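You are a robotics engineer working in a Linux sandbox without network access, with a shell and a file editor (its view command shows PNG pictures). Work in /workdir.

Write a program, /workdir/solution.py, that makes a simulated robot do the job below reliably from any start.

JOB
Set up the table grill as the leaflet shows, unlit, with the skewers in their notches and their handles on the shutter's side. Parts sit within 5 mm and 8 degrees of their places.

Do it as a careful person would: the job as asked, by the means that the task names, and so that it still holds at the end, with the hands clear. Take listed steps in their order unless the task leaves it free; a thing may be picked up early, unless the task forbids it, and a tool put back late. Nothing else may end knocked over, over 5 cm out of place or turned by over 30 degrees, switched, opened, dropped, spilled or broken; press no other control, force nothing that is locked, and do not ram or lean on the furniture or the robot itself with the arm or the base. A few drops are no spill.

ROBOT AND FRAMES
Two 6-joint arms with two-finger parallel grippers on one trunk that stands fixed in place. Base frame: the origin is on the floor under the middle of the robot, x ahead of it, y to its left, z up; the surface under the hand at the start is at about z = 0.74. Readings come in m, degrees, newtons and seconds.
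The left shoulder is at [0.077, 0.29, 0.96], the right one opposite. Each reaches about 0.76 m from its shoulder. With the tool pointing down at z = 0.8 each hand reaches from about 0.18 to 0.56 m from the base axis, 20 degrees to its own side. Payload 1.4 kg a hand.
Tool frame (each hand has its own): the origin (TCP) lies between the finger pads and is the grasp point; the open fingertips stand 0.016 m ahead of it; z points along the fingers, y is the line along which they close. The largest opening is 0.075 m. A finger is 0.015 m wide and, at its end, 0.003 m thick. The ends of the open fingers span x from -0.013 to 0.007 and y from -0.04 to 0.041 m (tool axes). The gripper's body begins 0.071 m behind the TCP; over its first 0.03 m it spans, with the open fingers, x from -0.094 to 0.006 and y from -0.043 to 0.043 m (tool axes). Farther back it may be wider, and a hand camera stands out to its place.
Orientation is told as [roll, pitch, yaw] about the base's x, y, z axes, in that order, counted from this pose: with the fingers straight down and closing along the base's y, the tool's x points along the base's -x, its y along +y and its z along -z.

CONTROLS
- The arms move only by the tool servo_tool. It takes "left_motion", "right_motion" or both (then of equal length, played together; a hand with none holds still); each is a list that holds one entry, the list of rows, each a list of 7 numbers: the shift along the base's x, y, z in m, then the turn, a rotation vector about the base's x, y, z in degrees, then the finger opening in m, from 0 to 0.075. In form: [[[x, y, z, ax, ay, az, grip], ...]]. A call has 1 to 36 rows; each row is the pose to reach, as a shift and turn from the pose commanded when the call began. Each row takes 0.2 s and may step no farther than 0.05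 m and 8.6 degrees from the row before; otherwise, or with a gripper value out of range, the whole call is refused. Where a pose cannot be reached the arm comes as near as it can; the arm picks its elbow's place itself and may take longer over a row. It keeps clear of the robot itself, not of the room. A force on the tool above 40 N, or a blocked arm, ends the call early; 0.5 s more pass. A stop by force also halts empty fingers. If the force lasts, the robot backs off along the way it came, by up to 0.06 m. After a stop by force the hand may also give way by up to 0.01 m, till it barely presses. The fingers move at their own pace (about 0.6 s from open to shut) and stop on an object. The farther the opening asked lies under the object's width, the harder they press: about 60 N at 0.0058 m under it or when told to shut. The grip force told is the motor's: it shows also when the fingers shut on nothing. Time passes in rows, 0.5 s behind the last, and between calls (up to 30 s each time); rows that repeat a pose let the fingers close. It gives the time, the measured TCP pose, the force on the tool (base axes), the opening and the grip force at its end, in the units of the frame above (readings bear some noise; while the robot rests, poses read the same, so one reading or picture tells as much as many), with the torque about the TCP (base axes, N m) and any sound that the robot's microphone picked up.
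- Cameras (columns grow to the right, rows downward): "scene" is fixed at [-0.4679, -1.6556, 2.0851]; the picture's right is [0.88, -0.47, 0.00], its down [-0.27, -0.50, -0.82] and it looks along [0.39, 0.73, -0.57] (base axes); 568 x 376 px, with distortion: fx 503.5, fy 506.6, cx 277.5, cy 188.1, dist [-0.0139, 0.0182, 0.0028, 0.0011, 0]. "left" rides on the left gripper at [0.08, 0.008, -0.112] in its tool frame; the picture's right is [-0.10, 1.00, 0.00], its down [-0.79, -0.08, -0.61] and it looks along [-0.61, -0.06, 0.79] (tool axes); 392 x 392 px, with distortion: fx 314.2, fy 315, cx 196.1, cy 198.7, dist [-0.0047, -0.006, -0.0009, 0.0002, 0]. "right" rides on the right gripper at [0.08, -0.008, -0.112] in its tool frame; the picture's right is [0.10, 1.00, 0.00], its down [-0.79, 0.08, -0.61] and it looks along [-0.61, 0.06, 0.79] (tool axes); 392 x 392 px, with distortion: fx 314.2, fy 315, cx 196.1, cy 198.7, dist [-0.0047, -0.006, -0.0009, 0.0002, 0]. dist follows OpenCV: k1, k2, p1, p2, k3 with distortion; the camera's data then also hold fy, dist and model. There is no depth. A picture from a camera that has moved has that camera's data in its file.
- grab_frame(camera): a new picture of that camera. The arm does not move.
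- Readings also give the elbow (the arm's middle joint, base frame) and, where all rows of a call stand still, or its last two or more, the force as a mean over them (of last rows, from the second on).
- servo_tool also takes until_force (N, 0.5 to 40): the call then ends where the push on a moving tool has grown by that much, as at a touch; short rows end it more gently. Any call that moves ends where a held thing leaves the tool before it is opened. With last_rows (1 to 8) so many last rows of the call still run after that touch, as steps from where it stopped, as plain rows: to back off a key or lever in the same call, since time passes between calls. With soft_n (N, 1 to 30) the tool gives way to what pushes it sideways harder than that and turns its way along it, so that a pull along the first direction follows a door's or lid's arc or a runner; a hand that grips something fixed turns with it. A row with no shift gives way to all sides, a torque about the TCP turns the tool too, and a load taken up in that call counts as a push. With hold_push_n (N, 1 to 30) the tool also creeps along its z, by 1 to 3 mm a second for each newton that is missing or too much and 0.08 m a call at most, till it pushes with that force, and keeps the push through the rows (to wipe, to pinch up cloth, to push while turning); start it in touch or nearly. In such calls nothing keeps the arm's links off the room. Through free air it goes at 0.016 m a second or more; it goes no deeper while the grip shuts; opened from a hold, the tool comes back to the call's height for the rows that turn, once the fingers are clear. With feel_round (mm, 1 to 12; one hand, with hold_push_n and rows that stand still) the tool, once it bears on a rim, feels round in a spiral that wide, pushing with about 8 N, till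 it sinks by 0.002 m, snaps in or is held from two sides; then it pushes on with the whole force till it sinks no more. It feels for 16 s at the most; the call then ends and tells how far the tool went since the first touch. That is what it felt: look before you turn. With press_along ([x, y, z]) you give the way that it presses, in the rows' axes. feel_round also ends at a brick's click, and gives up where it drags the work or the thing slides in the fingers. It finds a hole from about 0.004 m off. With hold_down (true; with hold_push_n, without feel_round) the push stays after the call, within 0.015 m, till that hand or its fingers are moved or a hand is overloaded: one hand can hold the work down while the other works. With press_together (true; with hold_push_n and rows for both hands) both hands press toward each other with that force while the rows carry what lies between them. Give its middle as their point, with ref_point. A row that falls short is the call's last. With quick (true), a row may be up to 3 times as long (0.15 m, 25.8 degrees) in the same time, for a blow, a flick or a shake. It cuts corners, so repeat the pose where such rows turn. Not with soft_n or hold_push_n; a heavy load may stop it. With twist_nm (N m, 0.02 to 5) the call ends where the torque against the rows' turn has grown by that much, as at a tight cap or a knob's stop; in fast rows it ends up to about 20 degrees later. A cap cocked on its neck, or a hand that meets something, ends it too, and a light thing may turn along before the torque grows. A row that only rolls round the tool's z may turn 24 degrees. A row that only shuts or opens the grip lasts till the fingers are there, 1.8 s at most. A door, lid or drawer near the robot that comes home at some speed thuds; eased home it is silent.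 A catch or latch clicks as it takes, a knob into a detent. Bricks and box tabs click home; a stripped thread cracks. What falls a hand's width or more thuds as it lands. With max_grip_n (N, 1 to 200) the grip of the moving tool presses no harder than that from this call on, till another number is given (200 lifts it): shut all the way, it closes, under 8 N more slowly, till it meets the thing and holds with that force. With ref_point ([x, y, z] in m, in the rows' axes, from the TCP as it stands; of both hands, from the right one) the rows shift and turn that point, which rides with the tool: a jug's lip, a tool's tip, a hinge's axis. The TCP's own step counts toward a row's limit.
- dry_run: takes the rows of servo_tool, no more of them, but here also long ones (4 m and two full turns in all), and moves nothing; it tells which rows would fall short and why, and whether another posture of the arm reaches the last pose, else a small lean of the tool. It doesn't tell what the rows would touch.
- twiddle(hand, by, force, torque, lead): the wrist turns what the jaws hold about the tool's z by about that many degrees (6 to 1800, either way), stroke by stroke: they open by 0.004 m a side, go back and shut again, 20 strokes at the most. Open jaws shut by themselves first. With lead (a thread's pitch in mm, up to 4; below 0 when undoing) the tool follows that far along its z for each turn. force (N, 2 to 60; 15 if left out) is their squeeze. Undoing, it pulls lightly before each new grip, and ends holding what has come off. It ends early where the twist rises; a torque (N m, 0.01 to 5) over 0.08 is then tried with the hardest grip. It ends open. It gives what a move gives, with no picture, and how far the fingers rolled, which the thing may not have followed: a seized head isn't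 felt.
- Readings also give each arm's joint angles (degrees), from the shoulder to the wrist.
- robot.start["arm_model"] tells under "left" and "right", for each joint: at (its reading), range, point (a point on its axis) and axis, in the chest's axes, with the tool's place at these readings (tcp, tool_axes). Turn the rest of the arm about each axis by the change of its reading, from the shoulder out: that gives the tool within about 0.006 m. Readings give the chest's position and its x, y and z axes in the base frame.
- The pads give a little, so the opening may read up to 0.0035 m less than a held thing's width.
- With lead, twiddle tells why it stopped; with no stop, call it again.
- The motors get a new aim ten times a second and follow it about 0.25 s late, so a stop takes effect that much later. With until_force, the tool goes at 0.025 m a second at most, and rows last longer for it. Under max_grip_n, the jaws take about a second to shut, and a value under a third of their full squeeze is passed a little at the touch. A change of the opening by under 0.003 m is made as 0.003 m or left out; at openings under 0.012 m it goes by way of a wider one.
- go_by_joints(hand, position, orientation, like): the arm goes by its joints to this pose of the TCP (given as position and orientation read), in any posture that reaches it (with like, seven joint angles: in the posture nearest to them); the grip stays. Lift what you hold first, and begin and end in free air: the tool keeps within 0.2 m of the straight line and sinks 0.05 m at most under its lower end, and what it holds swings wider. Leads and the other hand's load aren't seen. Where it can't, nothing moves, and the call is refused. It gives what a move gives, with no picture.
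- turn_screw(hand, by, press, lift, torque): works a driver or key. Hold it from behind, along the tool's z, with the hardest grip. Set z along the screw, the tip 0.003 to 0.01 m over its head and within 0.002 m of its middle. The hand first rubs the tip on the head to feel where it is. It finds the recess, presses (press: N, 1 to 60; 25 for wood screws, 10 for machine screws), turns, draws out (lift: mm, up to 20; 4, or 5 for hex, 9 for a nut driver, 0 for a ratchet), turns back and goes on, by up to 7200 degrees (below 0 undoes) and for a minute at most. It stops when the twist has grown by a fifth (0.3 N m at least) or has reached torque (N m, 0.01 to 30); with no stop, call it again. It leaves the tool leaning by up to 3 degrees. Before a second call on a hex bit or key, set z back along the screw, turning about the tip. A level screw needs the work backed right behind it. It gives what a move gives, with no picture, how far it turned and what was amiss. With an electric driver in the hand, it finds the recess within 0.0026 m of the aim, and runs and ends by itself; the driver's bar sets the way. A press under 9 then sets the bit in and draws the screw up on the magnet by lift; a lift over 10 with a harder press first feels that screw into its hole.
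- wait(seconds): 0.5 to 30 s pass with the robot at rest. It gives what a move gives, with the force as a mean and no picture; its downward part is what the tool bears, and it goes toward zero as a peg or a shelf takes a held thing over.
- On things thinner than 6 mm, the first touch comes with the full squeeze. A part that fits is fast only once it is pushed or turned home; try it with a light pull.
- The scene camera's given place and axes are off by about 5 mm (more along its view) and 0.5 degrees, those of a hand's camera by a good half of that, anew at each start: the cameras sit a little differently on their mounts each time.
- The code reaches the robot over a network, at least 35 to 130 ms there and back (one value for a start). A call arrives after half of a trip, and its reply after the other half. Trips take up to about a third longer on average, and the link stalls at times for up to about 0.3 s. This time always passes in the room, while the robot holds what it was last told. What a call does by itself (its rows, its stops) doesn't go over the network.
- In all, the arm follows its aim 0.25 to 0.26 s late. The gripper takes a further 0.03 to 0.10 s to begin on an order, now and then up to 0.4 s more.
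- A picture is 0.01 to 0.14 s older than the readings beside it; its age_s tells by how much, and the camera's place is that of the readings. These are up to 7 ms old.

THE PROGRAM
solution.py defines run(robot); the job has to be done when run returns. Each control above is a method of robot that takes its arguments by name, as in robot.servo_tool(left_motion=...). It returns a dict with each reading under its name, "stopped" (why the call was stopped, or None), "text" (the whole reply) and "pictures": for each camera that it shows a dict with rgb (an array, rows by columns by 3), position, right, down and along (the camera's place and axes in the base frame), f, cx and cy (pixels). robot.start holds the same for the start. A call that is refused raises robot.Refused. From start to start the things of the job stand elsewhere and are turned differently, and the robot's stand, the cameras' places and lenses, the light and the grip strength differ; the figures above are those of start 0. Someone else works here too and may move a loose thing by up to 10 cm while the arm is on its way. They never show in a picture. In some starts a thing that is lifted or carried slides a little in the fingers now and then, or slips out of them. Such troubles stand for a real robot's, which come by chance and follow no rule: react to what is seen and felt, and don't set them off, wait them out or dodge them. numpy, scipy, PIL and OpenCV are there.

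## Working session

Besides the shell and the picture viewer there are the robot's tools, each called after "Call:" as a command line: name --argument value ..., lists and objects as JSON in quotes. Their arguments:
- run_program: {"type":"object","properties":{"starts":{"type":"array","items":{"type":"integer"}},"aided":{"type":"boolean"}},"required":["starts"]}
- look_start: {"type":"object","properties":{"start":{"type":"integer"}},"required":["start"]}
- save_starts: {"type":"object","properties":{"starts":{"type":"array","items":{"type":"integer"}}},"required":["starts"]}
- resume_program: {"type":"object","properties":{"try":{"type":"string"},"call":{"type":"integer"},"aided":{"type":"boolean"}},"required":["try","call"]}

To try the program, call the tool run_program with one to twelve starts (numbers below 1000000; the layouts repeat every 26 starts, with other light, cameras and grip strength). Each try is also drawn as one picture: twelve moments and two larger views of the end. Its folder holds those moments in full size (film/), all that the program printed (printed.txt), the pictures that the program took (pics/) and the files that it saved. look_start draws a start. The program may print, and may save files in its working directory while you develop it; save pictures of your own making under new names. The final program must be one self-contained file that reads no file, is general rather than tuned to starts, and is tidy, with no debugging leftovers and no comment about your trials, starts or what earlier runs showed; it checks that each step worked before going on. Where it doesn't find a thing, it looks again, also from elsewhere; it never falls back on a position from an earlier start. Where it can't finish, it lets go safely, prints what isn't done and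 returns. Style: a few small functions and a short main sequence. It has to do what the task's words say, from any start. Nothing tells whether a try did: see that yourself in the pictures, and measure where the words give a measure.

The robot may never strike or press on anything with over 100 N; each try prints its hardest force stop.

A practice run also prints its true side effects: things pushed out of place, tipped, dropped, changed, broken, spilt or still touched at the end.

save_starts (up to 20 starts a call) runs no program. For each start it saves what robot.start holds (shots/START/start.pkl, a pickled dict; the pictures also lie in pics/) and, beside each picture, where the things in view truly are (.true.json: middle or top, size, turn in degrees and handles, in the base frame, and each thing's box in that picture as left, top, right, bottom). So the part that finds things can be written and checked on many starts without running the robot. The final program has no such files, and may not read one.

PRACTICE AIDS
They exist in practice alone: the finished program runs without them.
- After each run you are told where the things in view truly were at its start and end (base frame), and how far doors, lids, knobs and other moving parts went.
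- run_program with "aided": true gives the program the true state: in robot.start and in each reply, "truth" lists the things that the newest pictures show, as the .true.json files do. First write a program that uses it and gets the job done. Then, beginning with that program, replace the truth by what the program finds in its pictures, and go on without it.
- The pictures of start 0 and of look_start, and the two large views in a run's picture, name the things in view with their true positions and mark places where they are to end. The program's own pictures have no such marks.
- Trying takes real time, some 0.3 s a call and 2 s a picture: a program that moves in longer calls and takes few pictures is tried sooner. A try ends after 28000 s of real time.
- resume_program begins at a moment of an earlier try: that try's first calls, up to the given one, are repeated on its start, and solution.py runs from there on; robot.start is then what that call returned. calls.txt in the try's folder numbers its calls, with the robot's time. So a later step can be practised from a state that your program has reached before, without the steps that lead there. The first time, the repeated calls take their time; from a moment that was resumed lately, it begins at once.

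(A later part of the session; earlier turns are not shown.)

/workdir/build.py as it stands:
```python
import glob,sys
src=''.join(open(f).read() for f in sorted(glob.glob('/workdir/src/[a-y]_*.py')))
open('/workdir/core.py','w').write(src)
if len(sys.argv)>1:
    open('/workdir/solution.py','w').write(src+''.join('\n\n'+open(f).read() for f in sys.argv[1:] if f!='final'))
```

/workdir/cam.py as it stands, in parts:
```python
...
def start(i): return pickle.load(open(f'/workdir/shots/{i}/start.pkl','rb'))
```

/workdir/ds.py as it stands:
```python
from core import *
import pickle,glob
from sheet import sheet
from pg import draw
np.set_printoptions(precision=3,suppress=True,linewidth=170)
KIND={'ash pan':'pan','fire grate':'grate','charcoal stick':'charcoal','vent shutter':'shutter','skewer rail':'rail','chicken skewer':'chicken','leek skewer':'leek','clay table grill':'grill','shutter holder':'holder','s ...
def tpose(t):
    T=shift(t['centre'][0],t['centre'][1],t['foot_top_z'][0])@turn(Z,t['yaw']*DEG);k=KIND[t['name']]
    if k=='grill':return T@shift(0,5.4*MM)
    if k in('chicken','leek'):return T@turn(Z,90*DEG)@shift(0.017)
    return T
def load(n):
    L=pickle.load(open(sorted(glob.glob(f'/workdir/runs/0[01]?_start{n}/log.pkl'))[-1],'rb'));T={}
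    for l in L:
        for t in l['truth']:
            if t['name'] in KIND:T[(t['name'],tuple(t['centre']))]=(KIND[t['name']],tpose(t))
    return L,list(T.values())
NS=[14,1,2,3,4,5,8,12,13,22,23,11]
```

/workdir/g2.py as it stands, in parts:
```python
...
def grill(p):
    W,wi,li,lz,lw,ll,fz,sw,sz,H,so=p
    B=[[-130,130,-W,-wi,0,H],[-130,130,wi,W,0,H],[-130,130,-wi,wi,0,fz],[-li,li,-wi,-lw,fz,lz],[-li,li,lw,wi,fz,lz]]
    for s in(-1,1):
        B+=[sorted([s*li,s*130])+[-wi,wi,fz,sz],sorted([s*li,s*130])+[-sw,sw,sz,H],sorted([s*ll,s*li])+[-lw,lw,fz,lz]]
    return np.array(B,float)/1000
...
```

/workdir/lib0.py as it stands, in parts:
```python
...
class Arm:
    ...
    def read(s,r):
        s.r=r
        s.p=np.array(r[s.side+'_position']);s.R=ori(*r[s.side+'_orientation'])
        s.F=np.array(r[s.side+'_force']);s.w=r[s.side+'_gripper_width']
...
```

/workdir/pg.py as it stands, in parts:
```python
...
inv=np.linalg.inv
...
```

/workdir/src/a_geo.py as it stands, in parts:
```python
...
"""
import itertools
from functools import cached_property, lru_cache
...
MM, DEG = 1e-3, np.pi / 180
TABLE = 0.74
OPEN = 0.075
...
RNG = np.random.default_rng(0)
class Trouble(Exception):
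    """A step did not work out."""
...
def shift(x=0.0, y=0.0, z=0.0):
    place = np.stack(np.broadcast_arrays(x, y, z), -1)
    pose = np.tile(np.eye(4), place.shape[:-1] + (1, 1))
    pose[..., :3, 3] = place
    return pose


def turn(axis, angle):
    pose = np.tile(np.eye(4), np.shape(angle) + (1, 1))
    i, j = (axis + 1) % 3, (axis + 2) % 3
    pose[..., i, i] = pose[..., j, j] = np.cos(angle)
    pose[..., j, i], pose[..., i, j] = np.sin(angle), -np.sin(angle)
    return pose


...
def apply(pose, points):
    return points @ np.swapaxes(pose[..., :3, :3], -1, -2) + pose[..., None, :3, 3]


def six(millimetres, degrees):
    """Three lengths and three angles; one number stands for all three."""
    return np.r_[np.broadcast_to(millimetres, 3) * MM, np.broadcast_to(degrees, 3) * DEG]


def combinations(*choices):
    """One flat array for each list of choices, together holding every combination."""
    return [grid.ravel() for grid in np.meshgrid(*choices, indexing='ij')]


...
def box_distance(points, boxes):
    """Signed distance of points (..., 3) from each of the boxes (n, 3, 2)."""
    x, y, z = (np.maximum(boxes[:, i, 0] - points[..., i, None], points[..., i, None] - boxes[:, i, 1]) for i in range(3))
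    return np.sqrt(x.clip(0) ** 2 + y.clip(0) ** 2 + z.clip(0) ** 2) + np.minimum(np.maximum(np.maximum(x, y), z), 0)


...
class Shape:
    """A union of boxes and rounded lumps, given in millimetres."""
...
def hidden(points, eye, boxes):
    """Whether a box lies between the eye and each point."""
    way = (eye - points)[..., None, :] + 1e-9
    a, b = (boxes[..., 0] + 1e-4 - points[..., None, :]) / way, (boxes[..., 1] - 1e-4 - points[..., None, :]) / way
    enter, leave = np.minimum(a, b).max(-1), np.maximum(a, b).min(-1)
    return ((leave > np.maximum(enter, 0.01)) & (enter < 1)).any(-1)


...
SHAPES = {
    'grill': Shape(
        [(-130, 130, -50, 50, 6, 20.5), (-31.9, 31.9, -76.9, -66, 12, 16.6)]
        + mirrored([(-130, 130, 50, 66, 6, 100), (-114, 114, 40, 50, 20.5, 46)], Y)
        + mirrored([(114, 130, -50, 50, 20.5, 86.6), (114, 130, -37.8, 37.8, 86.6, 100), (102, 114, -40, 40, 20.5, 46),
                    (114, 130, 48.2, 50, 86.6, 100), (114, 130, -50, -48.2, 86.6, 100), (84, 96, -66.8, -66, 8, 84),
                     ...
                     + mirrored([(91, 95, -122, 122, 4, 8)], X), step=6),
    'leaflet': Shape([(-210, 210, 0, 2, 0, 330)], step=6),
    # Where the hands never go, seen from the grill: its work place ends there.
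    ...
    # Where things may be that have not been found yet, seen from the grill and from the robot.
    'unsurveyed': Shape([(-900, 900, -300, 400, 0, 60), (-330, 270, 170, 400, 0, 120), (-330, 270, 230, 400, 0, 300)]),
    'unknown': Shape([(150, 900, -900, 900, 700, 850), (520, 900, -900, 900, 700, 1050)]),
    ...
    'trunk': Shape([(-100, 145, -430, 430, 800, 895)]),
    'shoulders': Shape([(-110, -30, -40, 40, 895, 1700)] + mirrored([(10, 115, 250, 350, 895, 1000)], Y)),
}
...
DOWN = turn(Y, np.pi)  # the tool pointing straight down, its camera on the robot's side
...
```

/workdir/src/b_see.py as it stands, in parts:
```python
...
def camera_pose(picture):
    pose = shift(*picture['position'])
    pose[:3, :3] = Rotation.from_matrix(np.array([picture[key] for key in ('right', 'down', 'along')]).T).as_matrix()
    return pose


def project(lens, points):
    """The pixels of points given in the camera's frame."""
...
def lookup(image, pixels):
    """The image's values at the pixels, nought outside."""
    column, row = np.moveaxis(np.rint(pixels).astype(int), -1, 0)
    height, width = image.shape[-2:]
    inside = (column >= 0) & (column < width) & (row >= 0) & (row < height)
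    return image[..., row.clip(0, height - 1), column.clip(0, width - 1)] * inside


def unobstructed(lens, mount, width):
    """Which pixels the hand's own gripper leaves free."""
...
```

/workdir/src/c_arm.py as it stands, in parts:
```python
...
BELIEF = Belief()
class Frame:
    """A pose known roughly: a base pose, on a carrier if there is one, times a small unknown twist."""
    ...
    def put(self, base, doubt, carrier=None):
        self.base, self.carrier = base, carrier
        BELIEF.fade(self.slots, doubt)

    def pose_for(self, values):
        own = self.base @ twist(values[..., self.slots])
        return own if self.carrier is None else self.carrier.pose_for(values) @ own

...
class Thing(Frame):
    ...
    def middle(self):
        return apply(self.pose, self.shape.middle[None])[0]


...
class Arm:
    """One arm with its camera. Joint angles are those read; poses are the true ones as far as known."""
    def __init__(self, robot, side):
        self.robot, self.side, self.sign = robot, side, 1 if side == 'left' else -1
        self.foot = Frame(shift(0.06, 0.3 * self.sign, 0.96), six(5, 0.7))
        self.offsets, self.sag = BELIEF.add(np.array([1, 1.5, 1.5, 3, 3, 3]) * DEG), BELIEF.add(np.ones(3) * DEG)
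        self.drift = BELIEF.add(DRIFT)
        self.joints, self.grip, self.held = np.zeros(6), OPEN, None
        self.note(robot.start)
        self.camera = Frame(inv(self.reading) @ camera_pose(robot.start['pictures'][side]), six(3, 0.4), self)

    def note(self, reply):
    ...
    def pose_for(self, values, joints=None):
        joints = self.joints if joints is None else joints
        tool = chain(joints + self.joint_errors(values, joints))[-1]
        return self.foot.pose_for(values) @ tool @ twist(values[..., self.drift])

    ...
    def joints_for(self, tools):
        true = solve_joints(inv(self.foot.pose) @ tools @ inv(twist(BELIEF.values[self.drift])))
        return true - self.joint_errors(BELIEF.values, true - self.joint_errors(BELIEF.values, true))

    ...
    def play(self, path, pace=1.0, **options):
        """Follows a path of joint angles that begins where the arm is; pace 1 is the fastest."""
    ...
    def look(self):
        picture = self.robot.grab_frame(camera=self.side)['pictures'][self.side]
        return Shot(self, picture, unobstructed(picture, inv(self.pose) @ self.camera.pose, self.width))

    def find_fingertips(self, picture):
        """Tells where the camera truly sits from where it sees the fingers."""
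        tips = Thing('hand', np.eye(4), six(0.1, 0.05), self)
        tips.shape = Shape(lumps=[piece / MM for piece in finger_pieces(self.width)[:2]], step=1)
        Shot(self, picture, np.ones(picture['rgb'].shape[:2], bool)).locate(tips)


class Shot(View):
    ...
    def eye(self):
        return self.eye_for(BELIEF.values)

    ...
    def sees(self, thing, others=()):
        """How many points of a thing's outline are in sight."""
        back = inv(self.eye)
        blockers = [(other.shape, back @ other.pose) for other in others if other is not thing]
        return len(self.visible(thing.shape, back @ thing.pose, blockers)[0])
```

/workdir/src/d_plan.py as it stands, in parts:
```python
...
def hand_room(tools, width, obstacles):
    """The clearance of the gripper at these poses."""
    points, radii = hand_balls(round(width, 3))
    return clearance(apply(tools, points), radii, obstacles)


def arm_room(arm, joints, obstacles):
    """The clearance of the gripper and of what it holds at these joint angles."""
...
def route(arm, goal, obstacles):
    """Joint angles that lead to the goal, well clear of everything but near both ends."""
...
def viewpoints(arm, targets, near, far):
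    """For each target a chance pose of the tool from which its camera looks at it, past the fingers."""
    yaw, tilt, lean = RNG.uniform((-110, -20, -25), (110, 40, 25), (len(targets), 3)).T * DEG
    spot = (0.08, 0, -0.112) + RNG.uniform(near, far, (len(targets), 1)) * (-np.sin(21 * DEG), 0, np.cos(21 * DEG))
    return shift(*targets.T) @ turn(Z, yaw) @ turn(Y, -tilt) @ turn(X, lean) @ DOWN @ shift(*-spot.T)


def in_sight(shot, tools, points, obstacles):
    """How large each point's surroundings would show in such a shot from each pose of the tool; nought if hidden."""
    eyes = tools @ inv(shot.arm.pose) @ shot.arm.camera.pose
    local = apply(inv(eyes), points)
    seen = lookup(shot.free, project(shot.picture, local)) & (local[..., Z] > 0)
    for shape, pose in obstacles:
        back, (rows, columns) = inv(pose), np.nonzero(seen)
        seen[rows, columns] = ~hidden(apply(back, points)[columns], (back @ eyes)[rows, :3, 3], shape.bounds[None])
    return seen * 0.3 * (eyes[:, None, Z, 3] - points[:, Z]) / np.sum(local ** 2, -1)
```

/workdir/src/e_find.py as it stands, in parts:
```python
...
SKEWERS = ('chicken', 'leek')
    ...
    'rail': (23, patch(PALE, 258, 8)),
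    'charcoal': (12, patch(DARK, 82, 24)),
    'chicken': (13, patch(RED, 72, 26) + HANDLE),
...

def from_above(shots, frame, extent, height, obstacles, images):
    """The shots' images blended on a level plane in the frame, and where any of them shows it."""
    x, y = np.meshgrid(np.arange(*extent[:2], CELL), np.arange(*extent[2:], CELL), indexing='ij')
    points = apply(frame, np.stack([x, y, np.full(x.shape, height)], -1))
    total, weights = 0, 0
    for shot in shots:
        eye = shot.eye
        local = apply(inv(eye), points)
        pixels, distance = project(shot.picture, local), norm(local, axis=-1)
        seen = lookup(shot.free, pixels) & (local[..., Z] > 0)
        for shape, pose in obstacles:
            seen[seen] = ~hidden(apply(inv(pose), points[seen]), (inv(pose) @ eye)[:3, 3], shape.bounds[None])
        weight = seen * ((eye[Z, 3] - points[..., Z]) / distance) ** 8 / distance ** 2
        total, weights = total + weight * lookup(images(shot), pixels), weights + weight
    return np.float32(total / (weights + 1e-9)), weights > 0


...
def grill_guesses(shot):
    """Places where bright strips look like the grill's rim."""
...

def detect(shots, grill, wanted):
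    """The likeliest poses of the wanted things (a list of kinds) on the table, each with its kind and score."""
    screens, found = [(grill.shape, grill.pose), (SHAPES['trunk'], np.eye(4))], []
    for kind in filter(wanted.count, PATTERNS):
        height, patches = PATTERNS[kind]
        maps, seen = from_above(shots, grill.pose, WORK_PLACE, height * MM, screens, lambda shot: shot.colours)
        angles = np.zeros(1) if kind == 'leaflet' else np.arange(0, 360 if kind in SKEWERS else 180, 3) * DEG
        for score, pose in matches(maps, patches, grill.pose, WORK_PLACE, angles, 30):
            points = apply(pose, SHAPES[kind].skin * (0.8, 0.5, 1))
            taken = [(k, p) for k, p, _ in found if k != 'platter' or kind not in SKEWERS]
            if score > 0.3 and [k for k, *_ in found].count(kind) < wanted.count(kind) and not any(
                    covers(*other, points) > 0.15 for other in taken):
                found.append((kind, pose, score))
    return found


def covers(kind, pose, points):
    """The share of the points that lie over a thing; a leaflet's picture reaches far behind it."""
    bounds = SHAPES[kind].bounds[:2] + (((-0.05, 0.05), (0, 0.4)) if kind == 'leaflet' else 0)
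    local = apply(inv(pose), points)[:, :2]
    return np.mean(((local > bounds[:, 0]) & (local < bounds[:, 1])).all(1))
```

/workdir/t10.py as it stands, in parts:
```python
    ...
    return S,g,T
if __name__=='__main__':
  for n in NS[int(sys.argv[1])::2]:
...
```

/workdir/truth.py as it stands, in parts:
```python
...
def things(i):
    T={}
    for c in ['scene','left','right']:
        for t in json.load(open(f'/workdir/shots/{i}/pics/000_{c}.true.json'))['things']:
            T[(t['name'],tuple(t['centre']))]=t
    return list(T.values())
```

```bash
cd /workdir; python - <<'E'
s=open('src/a_geo.py').read()
s=s.replace("'leaflet': Shape([(-210, 210, 0, 2, 0, 330)], step=6),","'leaflet': Shape([(-215, 215, 0, 60, -30, 335)], step=6),")
open('src/a_geo.py','w').write(s)
s=open('src/d_plan.py').read()
s=s.replace('''    for shape, pose in obstacles:
        back, (rows, columns) = inv(pose), np.nonzero(seen)
        seen[rows, columns] = ~hidden(apply(back, points)[columns], (back @ eyes)[rows, :3, 3], shape.bounds[None])''','''    for boxes, pose in screens:
        back, (rows, columns) = inv(pose), np.nonzero(seen)
        seen[rows, columns] = ~hidden(apply(back, points)[columns], (back @ eyes)[rows, :3, 3], boxes)''').replace("def in_sight(shot, tools, points, obstacles):","def in_sight(arm, tools, points, screens):").replace('''    """How large each point's surroundings would show in such a shot from each pose of the tool; nought if hidden."""
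    eyes = tools @ inv(shot.arm.pose) @ shot.arm.camera.pose
''','''    """How large each point's surroundings would show from each pose of the tool; nought if behind a screen."""
    mount = inv(arm.pose) @ arm.camera.pose
    eyes, free = tools @ mount, unobstructed(arm.lens, mount, max(arm.width, arm.grip))
''').replace("lookup(shot.free, project(shot.picture, local))","lookup(free, project(arm.lens, local))")
open('src/d_plan.py','w').write(s)
s=open('src/e_find.py').read()
s=s.replace("def from_above(shots, frame, extent, height, obstacles, images):","def from_above(shots, frame, extent, height, screens, images):")
s=s.replace("for shape, pose in obstacles:","for boxes, pose in screens:").replace("(inv(pose) @ eye)[:3, 3], shape.bounds[None])","(inv(pose) @ eye)[:3, 3], boxes)")
s=s.replace('''def detect(shots, grill, wanted):''','''def detect(shots, grill, wanted, screens):''').replace("    screens, found = [(grill.shape, grill.pose), (SHAPES['trunk'], np.eye(4))], []\n","    found = []\n")
open('src/e_find.py','w').write(s)
s=open('src/c_arm.py').read()
s=s.replace('''        self.camera = Frame(inv(self.reading) @ camera_pose(robot.start['pictures'][side]), six(3, 0.4), self)
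''','''        self.lens = robot.start['pictures'][side]
        self.camera = Frame(inv(self.reading) @ camera_pose(self.lens), six(3, 0.4), self)
''')
open('src/c_arm.py','w').write(s)
E
cat > src/f_bench.py <<'E'


# ---------------------------------------------------------------- the robot at its work place

PARKED = np.array([0, -25, 95, 84, 0, 0]) * DEG
KIT = ['leaflet', 'platter', 'holder', 'pan'] + 2 * ['grate', 'rail', 'leek'] + 3 * ['chicken'] + 4 * ['charcoal']
LYING = six((5, 5, 0.3), (0.3, 0.3, 5))  # the doubt about a thing on the table whose place is known roughly


class Bench:
    """Both arms and all the things that they have found."""

    def __init__(self, robot):
        self.arms = [Arm(robot, side) for side in ('left', 'right')]
        self.grill, self.things = None, []
        for arm in self.arms:
            arm.find_fingertips(arm.lens)

    def obstacles(self, arm, without=None):
        fixed = [(SHAPES['trunk'], np.eye(4)), (SHAPES['shoulders'], np.eye(4))]
        fixed += [(SHAPES['hand'], other.pose_for(BELIEF.values, PARKED)) for other in self.arms if other is not arm]
        if not self.grill:
            return fixed + [(SHAPES['unknown'], np.eye(4))]
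        fixed += [(SHAPES[kind], self.grill.pose) for kind in ('grill', 'beyond', 'unsurveyed')[:2 if self.things else 3]]
        return fixed + [(thing.shape, thing.pose) for thing in self.things if thing not in (without, arm.held)]

    def screens(self):
        """What hides the table from the cameras."""
        return [(SHAPES['trunk'].boxes, np.eye(4)), (self.grill.shape.bounds[None], self.grill.pose)]

    def go(self, arm, joints):
        """Takes an arm to these joint angles, once the other one is out of the way."""
        for other in self.arms:
            if other is not arm and norm(other.joints - PARKED) > 0.1:
                other.play(route(other, PARKED, self.obstacles(other)))
        arm.play(route(arm, joints, self.obstacles(arm)), 0.7 if arm.held else 1.0)
        if arm.stopped:
            raise Trouble('the %s arm was stopped on its way: %s' % (arm.side, arm.stopped))

    def best_look(self, arms, targets, distances, worth):
        """A shot from the viewpoint that is worth most, out of many aimed at the targets; None if none is worth any."""
        choices = []
        for arm in arms:
            tools = viewpoints(arm, targets[RNG.integers(len(targets), size=4000)], *distances)
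            joints = arm.joints_for(tools[arm.slack(tools) > 3 * DEG][:350])
            joints = joints[arm_room(arm, joints, self.obstacles(arm)) > 0.022]
            if len(joints):
                values = worth(arm, arm.pose_for(BELIEF.values, joints))
                ranks = values * np.exp(-0.06 * norm(joints - arm.joints, axis=1))
                choices.append((ranks.max(), arm, joints[ranks.argmax()]))
        rank, arm, joints = max(choices, key=lambda choice: choice[0], default=(0, None, None))
        if rank > 0:
            self.go(arm, joints)
            return arm.look()

    def look_at(self, thing, arms, distances=(0.17, 0.33)):
        points = apply(thing.pose, thing.shape.skin)
        points = points[::len(points) // 40 + 1]
        screens = [(SHAPES['trunk'].boxes, np.eye(4))] + [(self.grill.shape.cores, self.grill.pose)] * (thing is not self.grill)
        shot = self.best_look(arms, thing.middle + RNG.normal(size=(50, 3)) * (0.02, 0.02, 0), distances,
                              lambda arm, tools: np.sqrt(in_sight(arm, tools, points, screens).clip(0, 1.4)).mean(1))
        if not shot:
            raise Trouble('no way to look at the %s' % thing.kind)
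        return shot

    def locate(self, shot, thing, least=0.5):
        return shot.locate(thing, [self.grill] + self.things, least) >= least

    def check_grill(self, shot):
        """Refines the grill's place and the arm's calibration; tells whether the shot agrees with them."""
        return shot.sees(self.grill, self.things) < 200 or self.locate(shot, self.grill, 0.6)

    def find_grill(self):
        self.grill, grill = None, self.grill or Thing('grill', np.eye(4), LYING)
        for attempt in range(12):
            arm = self.arms[attempt % 3 == 1]
            spot = np.array([(0.5, 0.1, 0.82), (0.5, -0.05, 0.82), (0.42, 0.35, 0.82)][attempt % 3])
            area = spot + RNG.normal(size=(60, 3)) * (0.06, 0.1, 0)
            shot = self.best_look([arm], spot + RNG.normal(size=(50, 3)) * 0.03, (0.27, 0.42), lambda arm, tools: np.sqrt(
                in_sight(arm, tools, area, [])).mean(1) * (abs(tools[:, Y, 3]) < 0.34))
            if shot and self.recognise_grill(shot, grill):
                return
        raise Trouble('the grill was not found')

    def recognise_grill(self, shot, grill):
        """Whether the shot shows the grill and closer looks by both arms bear it out."""
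        def share(pose, least=2.0):
            grill.put(pose, six((6, 6, 0.1), (0.1, 0.1, 3)))
            return shot.locate(grill, least=least) * (shot.sees(grill) > 600)
        before = BELIEF.values.copy(), BELIEF.spread.copy()
        if share(max((pose for _, pose in grill_guesses(shot)), key=share), 0.72) >= 0.72:
            self.grill = grill
            if all(self.locate(self.look_at(grill, [arm], (0.22, 0.4)), grill, 0.68) for arm in 2 * [shot.arm]):
                return True
        self.grill, (BELIEF.values, BELIEF.spread) = None, before
        return False

    def survey(self, wanted):
        """Looks over the whole work place until the wanted kinds of things are found there."""
        x, y = combinations(np.arange(-0.46, 0.41, 0.025), np.arange(-0.26, 0.29, 0.025))
        spots = np.c_[x, y, np.full(len(x), 0.01)]
        spots = spots[(box_distance(spots, self.grill.shape.bounds[None])[:, 0] > 0.015) & ((y < 0.21) | (x < -0.25))]
        spots, shots = apply(self.grill.pose, spots), []
        for enough in (0.55, 0.75, 0.9):
            seen = np.zeros(len(spots))
            for arm in sorted(self.arms, key=lambda arm: -norm(arm.joints - PARKED)):
                self.sweep(arm, spots, seen, enough, shots)
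            found = detect(shots, self.grill, wanted, self.screens())
            if len(found) == len(wanted):
                break
        return found, shots

    def sweep(self, arm, spots, seen, enough, shots):
        """Takes shots until the arm's side of the spots has been seen well enough."""
        mine = norm(spots - arm.foot.base[:3, 3], axis=1) < norm(spots - arm.foot.base[:3, 3] * (1, -1, 1), axis=1) + 0.04

        def gain(arm, tools):
            return (in_sight(arm, tools, spots[mine], self.screens()).clip(0, enough) - seen[mine]).clip(0).sum(1) - 1.5
        if not any(shot.arm is arm for shot in shots) and mine.sum() > 20:
            shots.append(self.look_at(self.grill, [arm], (0.22, 0.45)))
            self.check_grill(shots[-1])
        for _ in range(10):
            open_spots = spots[mine & (seen < enough)]
            shot = len(open_spots) and self.best_look([arm], open_spots, (0.24, 0.44), gain)
            if not shot:
                return
            self.check_grill(shot)
            np.maximum(seen, in_sight(arm, arm.pose[None], spots, self.screens())[0], out=seen)
            shots.append(shot)

    def find_things(self):
        """Finds all that lies on the table, afresh."""
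        kept = [thing for thing in self.things if thing.carrier or thing.kind == 'leaflet']
        wanted = list((Counter(KIT) - Counter(thing.kind for thing in kept)).elements())
        found, shots = self.survey(wanted)
        self.things = kept
        for kind, pose, _ in found:
            if kind in SKEWERS and any(covers(*other[:2], pose[None, :3, 3]) for other in found if other[0] == 'platter'):
                pose = shift(z=4 * MM) @ pose
            self.things.append(Thing(kind, pose @ turn(X, -30 * DEG * (kind == 'leaflet')), LYING))
        if not any(thing.kind == 'shutter' for thing in kept):
            self.things += [Thing('shutter', thing.pose @ shift(z=4 * MM), LYING) for thing in self.things
                            if thing.kind == 'holder']
        for thing in self.things:
            if thing not in kept and thing.kind != 'leaflet':
                self.locate(max(shots, key=lambda shot: shot.sees(thing, [self.grill]) / norm(
                    shot.eye[:3, 3] - thing.middle) ** 0.5), thing, 0.55)
E
cat > src/g_grip.py <<'E'


# ---------------------------------------------------------------- choosing a grip

PAD = np.array([0.5, 0, 11]) * MM  # the spot on the fingers that is set on the part
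# For each kind its grips: places along the part, height, turn of the jaws, width between them, and a cost.
GRIPS = {
    'shutter': [((0,), 41, 0, 6, 0)],
    'pan': [((0,), 15, 0, 5.4, 0), ((0,), 15, 90, 36, 0.5)],
    'grate': [((0,), 16, 0, 7.2, 0), ((0,), 16, 90, 31, 0.5)],
    'charcoal': [((0,), 11, 0, 25, 0), ((-14, 14), 11, 0, 25, 1)],
    'rail': [((0,), 13, 0, 9, 0), ((-22, 22), 13, 0, 9, 0.5)],
    'chicken': [((-79,), 10.5, 0, 9, 0), ((-56,), 11.5, 0, 4, 1)],
}
GRIPS['leek'] = GRIPS['chicken']
BACK = 0.06  # how far before the grip the hand stops to look


@lru_cache(maxsize=None)
def grips(kind):
    """Each grip's spot on the part, the tool's pose at that spot, the part's width there and the grip's cost."""
    rows = [(x * MM, z * MM, (yaw + flip) * DEG, tilt * DEG, width * MM, cost + (tilt / 40) ** 2 * (1 + (tilt < 0)))
            for xs, z, yaw, width, cost in GRIPS[kind] for x in xs for flip in (0, 180) for tilt in range(-40, 56, 5)]
    x, z, yaw, tilt, widths, costs = np.array(rows).T
    return shift(x, 0, z) @ turn(Z, yaw), turn(Y, -tilt) @ DOWN @ shift(*-PAD), widths, costs


@lru_cache(maxsize=None)
def releases(kind):
    """Poses in which a part may be let go, seen from its place, and their costs."""
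    if kind == 'shutter':
        lean, depth = np.array([(6, 14), (9, 12), (12, 9), (15, 7), (18, 5)]).T
        poses = shift(0, 3.7 * MM, (28.4 - depth) * MM) @ turn(X, lean * DEG) @ shift(y=-3 * MM)
        return poses, (lean / 12) ** 2
    if kind == 'rail':
        lean = np.array([0, 4, -4, 8, -8, 12, -12, 16, 20, 24])
        depth = np.interp(abs(lean), (4, 24), (5, 2)) * MM
        return shift(z=13.4 * MM - depth / 2) @ turn(X, lean * DEG) @ shift(z=-depth / 2), (lean / 8) ** 2
    leans, ease = (np.arange(-32, 33, 4), 16) if kind in ('charcoal', *SKEWERS) else (np.arange(-12, 13, 4), 5)
    lean, drop = combinations(leans, (1, 4, 8, 13, 20))
    shape = SHAPES[kind]
    poses = shift(z=shape.middle[Z]) @ turn(X, lean * DEG) @ shift(z=-shape.middle[Z])
    sunk = 0 if kind in SKEWERS else -apply(poses, shape.skin)[..., Z].min(1)
    return shift(z=drop * MM + sunk) @ poses, (lean / ease) ** 2 + (drop / 6) ** 2


class Stop:
    """The ways to have the hand at one end of a carry: rows are grips, columns their variants.

    Their clearance is worked out only as they come into question.
    """

    def __init__(self, arm, tools, costs, approaches, openings, obstacles, wanted):
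        self.arm, self.tools, self.approaches, self.obstacles, self.wanted = arm, tools, approaches, obstacles, wanted
        self.openings = np.broadcast_to(openings, costs.shape)
        slack = arm.slack(tools) / DEG
        self.costs = np.where(slack > 0, costs + (1 - slack / 8).clip(0) ** 2, np.inf)
        self.checked = np.isinf(self.costs)

    def way(self, grip, variant):
        """The poses on the hand's way in, or out if it holds nothing; the last one is the nearest."""
        return shift(*(np.linspace(1, 0, 7)[:, None] ** 2 * self.approaches[grip, variant]).T) @ self.tools[grip, variant]

    def check(self, grip):
        """Whether the grip's cheapest variant has been checked; if not, a few more are."""
        order = np.argsort(self.costs[grip])
        if self.checked[grip, order[0]]:
            return True
        batch = order[~self.checked[grip, order]][:16]
        ways = np.array([self.way(grip, variant) for variant in batch])
        room = np.zeros(len(batch))
        for opening in np.unique(self.openings[grip, batch]):
            same = self.openings[grip, batch] == opening
            room[same] = hand_room(ways[same].reshape(-1, 4, 4), opening, self.obstacles).reshape(-1, 7).min(1)
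        possible = (room > self.wanted - 5 * MM) & (self.arm.slack(ways).min(1) > 0)
        self.costs[grip, batch] += np.where(possible, 3 * ((self.wanted - room).clip(0) / (5 * MM)) ** 2, np.inf)
        self.checked[grip, batch] = True
        return False


def pick_stop(bench, arm, part, pose):
    """Ways to take a part that lies at the pose. The jaws may come askew or leaning: they right it as they shut."""
    spots, holds, widths, costs = grips(part.kind)
    lean, skew, spare = combinations(np.arange(-32, 33, 8), np.arange(-30, 31, 10), (9, 16))
    rise = shift(z=abs(np.sin(lean * DEG)) * widths[:, None] / 4)
    tools = pose @ spots[:, None] @ rise @ turn(Z, skew * DEG) @ turn(X, lean * DEG) @ holds[:, None]
    openings = (widths[:, None] / np.cos(skew * DEG) + (spare + 0.4 * abs(skew)) * MM).clip(0, OPEN).round(3)
    obstacles = bench.obstacles(arm, part) + [(part.shape, pose)]
    return Stop(arm, tools, costs[:, None] + (lean / 12) ** 2 + (skew / 12) ** 2 + 0.3 * (spare < 16),
                -BACK * tools[..., :3, Z], openings, obstacles, 5.5 * MM)


def place_stop(bench, arm, part, place, holds, widths):
    """Ways to bring a part, held in these ways, to its place."""
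    poses, costs = releases(part.kind if part.carrier != 'table' else 'pan')
    if part.kind not in SKEWERS:
        poses, costs = np.vstack([poses, poses @ turn(Z, np.pi)]), np.r_[costs, costs]
    poses = place @ poses
    tools, rises = poses @ holds[:, None], np.maximum(TABLE + 0.115 - poses[:, Z, 3], 0.03)[:, None]
    ups = poses[:, :3, Z] if part.kind == 'shutter' else np.eye(3)[Z] + 0.5 * (poses[:, :3, Z] - np.eye(3)[Z]) * (
        part.kind == 'charcoal')
    return Stop(arm, tools, np.tile(costs, (len(holds), 1)), np.broadcast_to(ups * rises, tools.shape[:2] + (3,)),
                widths[:, None] + 4 * MM, bench.obstacles(arm, part), 4 * MM)


def cheapest(*stops, limit=25):
    """The cost and the number of the grip that suits all the stops best."""
    while True:
        totals = sum(stop.costs.min(1) for stop in stops)
        grip = totals.argmin()
        if totals[grip] > limit:
            return np.inf, grip
        if all([stop.check(grip) for stop in stops]):
            return totals[grip], grip
E
sed -i 's/^import itertools/import itertools\nfrom collections import Counter/' src/a_geo.py
sed -i "s/releases(part.kind if part.carrier != 'table' else 'pan')/releases(part.kind)/" src/g_grip.py
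python build.py; cat > t14.py <<'E'
from ds import *
import time,sys
from cam import start
PLACES=[('shutter',shift(0,-70.2*MM,16.6*MM)),('pan',shift(0,0,20.5*MM))]+[('grate',shift(x*MM,0,46*MM)) for x in(-56,56)]+[('charcoal',shift(x*MM,y*MM,51.3*MM)) for y in(23.5,-23.5) for x in(-56,56)]+[('rail',shift(0,y*MM,86.6*MM)) for y in(43,-43)]+[(k,shift(x*MM,0,95.6*MM)@turn(Z,90*DEG)) for k,x in zip(['chicken','leek']*3,range(-88,89,44))]
LEAF={14:(-.015,.194),2:(.09,.206),4:(.057,.197),8:(-.018,.185),13:(.027,.215),23:(.03,.218),1:(-.069,.188),3:(.018,.209),5:(.057,.215),12:(-.033,.221),22:(-.003,.218),11:(.051,.218)}
def bench(n):
    L,T=load(n)
    class R:start=start(n)
    BELIEF.__init__();b=Bench(R)
    for k,p in T:
        t=Thing(k,p,LYING)
        if k=='grill':b.grill=t
        else:b.things.append(t)
    b.things.append(Thing('leaflet',b.grill.pose@shift(*LEAF[n])@turn(X,-30*DEG),LYING))
    return b
if __name__=='__main__':
  for n in map(int,sys.argv[1:]):
    b=bench(n);out=[];t0=time.time()
    for kind,P in PLACES:
        sp,ho,w,c=grips(kind);res=[]
        for a in b.arms:
            parts=[t for t in b.things if t.kind==kind and not t.carrier]
            for part in parts:
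                pl=place_stop(b,a,part,b.grill.pose@P,sp@ho,w);pk=pick_stop(b,a,part,part.pose)
                cost,g=cheapest(pk,pl);res.append((cost,a.side[0],part,pk.costs[g].min(),pl,pk))
        cost,s,part,c1,pl,pk=min(res,key=lambda r:r[0])
        extra=''
        if cost>7:extra='[pick %.1f place %.1f @%.2f,%.2f]'%(min(cheapest(r[5])[0] for r in res if r[2] is part),min(cheapest(r[4])[0] for r in res),*part.middle[:2])
        out.append('%s %s%.1f%s'%(kind[:3],s,cost,extra));part.put(P,LYING,b.grill)
    print(n,round(time.time()-t0),' '.join(out),flush=True)
E
export OMP_NUM_THREADS=1; (python t14.py 2 14 8 1 4 12 > /tmp/o0 & python t14.py 23 13 22 3 5 11 > /tmp/o1; wait); cat /tmp/o0 /tmp/o1
```

```text
2 91 shu l1.0 pan r0.9 gra l0.1 gra r0.3 cha l1.9 cha r2.0 cha l2.5 cha r1.8 rai l0.4 rai l0.1 chi l0.0 lee l0.0 chi l0.0 lee l1.2 chi l0.0
14 44 shu l1.6 pan l0.0 gra l0.0 gra l0.0 cha l1.4 cha l1.7 cha l2.0 cha l5.5 rai l0.1 rai l0.6 chi l0.0 lee l0.1 chi l0.0 lee l0.3 chi l0.0
8 120 shu l1.7 pan r4.6 gra r2.4 gra r1.8 cha r6.4 cha r5.4 cha linf[pick 0.2 place inf @0.58,-0.40] cha r15.5[pick 1.1 place 12.6 @0.51,0.04] rai r9.8[pick 0.0 place 6.2 @0.46,-0.02] rai r2.8 chi l0.6 lee l4.4 chi l4.0 lee linf[pick 6.0 place 0.0 @0.68,0.22] chi linf[pick 12.8 place 0.0 @0.75,0.16]
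1 82 shu l1.0 pan r1.8 gra l0.3 gra r1.0 cha l2.3 cha r3.0 cha l2.3 cha r3.1 rai l0.6 rai l0.1 chi l0.0 lee l0.0 chi linf[pick 5.3 place 0.0 @0.66,0.45] lee l1.0 chi linf[pick inf place 0.0 @0.63,0.07]
4 74 shu l1.0 pan l1.9 gra l0.0 gra l0.0 cha l1.4 cha l2.0 cha l2.4 cha l4.3 rai l0.1 rai l0.1 chi l0.0 lee l0.0 chi l0.0 lee l2.0 chi l0.8
12 142 shu l1.0 pan r0.2 gra l0.0 gra r0.0 cha l1.8 cha r1.4 cha l2.8 cha r14.7[pick 1.5 place 1.4 @0.22,-0.31] rai l0.1 rai l0.6 chi l0.0 lee l0.0 chi l0.0 lee l1.1 chi l0.0
23 66 shu l1.0 pan linf[pick 1.5 place 0.6 @0.68,-0.20] gra l1.8 gra r2.4 cha l5.4 cha r6.9 cha linf[pick 0.0 place 7.9 @0.55,-0.30] cha linf[pick inf place inf @0.76,0.04] rai l8.0[pick 0.0 place 6.2 @0.44,0.04] rai l1.6 chi l0.2 lee l13.1[pick 1.1 place 0.0 @0.62,0.32] chi l3.6 lee linf[pick inf place 0.0 @0.77,0.24] chi l11.6[pick 0.1 place 0.0 @0.57,0.32]
13 81 shu l1.0 pan r1.9 gra l1.9 gra r1.2 cha l3.0 cha r3.5 cha l5.5 cha r4.8 rai l3.6 rai l1.3 chi l0.1 lee l0.1 chi l0.4 lee l4.2 chi l16.4[pick 9.5 place 0.0 @0.71,0.24]
22 60 shu l1.5 pan l9.8[pick 3.6 place 0.0 @0.71,0.25] gra l0.0 gra l0.1 cha l1.4 cha l2.6 cha l3.1 cha l8.2[pick 5.1 place 1.4 @0.64,0.08] rai l0.1 rai l0.1 chi l0.0 lee l0.0 chi l0.0 lee l0.5 chi l0.0
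3 58 shu l1.0 pan r1.4 gra r1.2 gra r0.1 cha l2.6 cha r1.4 cha l2.6 cha r1.5 rai r0.9 rai r0.3 chi l0.0 lee l0.1 chi l1.0 lee l7.0[pick 5.6 place 0.0 @0.67,0.10] chi r5.4
5 96 shu l1.0 pan r8.8[pick 0.3 place 0.0 @0.59,-0.14] gra l0.1 gra r1.4 cha l2.3 cha l3.3 cha l9.8[pick 0.0 place 1.4 @0.45,-0.22] cha l11.1[pick 8.0 place 1.4 @0.65,0.17] rai l0.3 rai l0.1 chi l0.0 lee l0.0 chi l0.0 lee linf[pick 2.2 place 0.0 @0.67,0.41] chi l0.1
11 88 shu l1.0 pan r1.8 gra l0.3 gra r1.0 cha l1.4 cha r3.0 cha r8.8[pick 0.0 place 1.4 @0.45,-0.30] cha linf[pick inf place 1.4 @0.66,-0.02] rai l0.6 rai l0.1 chi l0.0 lee l2.1 chi l0.0 lee linf[pick inf place 0.0 @0.74,0.36] chi l0.6
```

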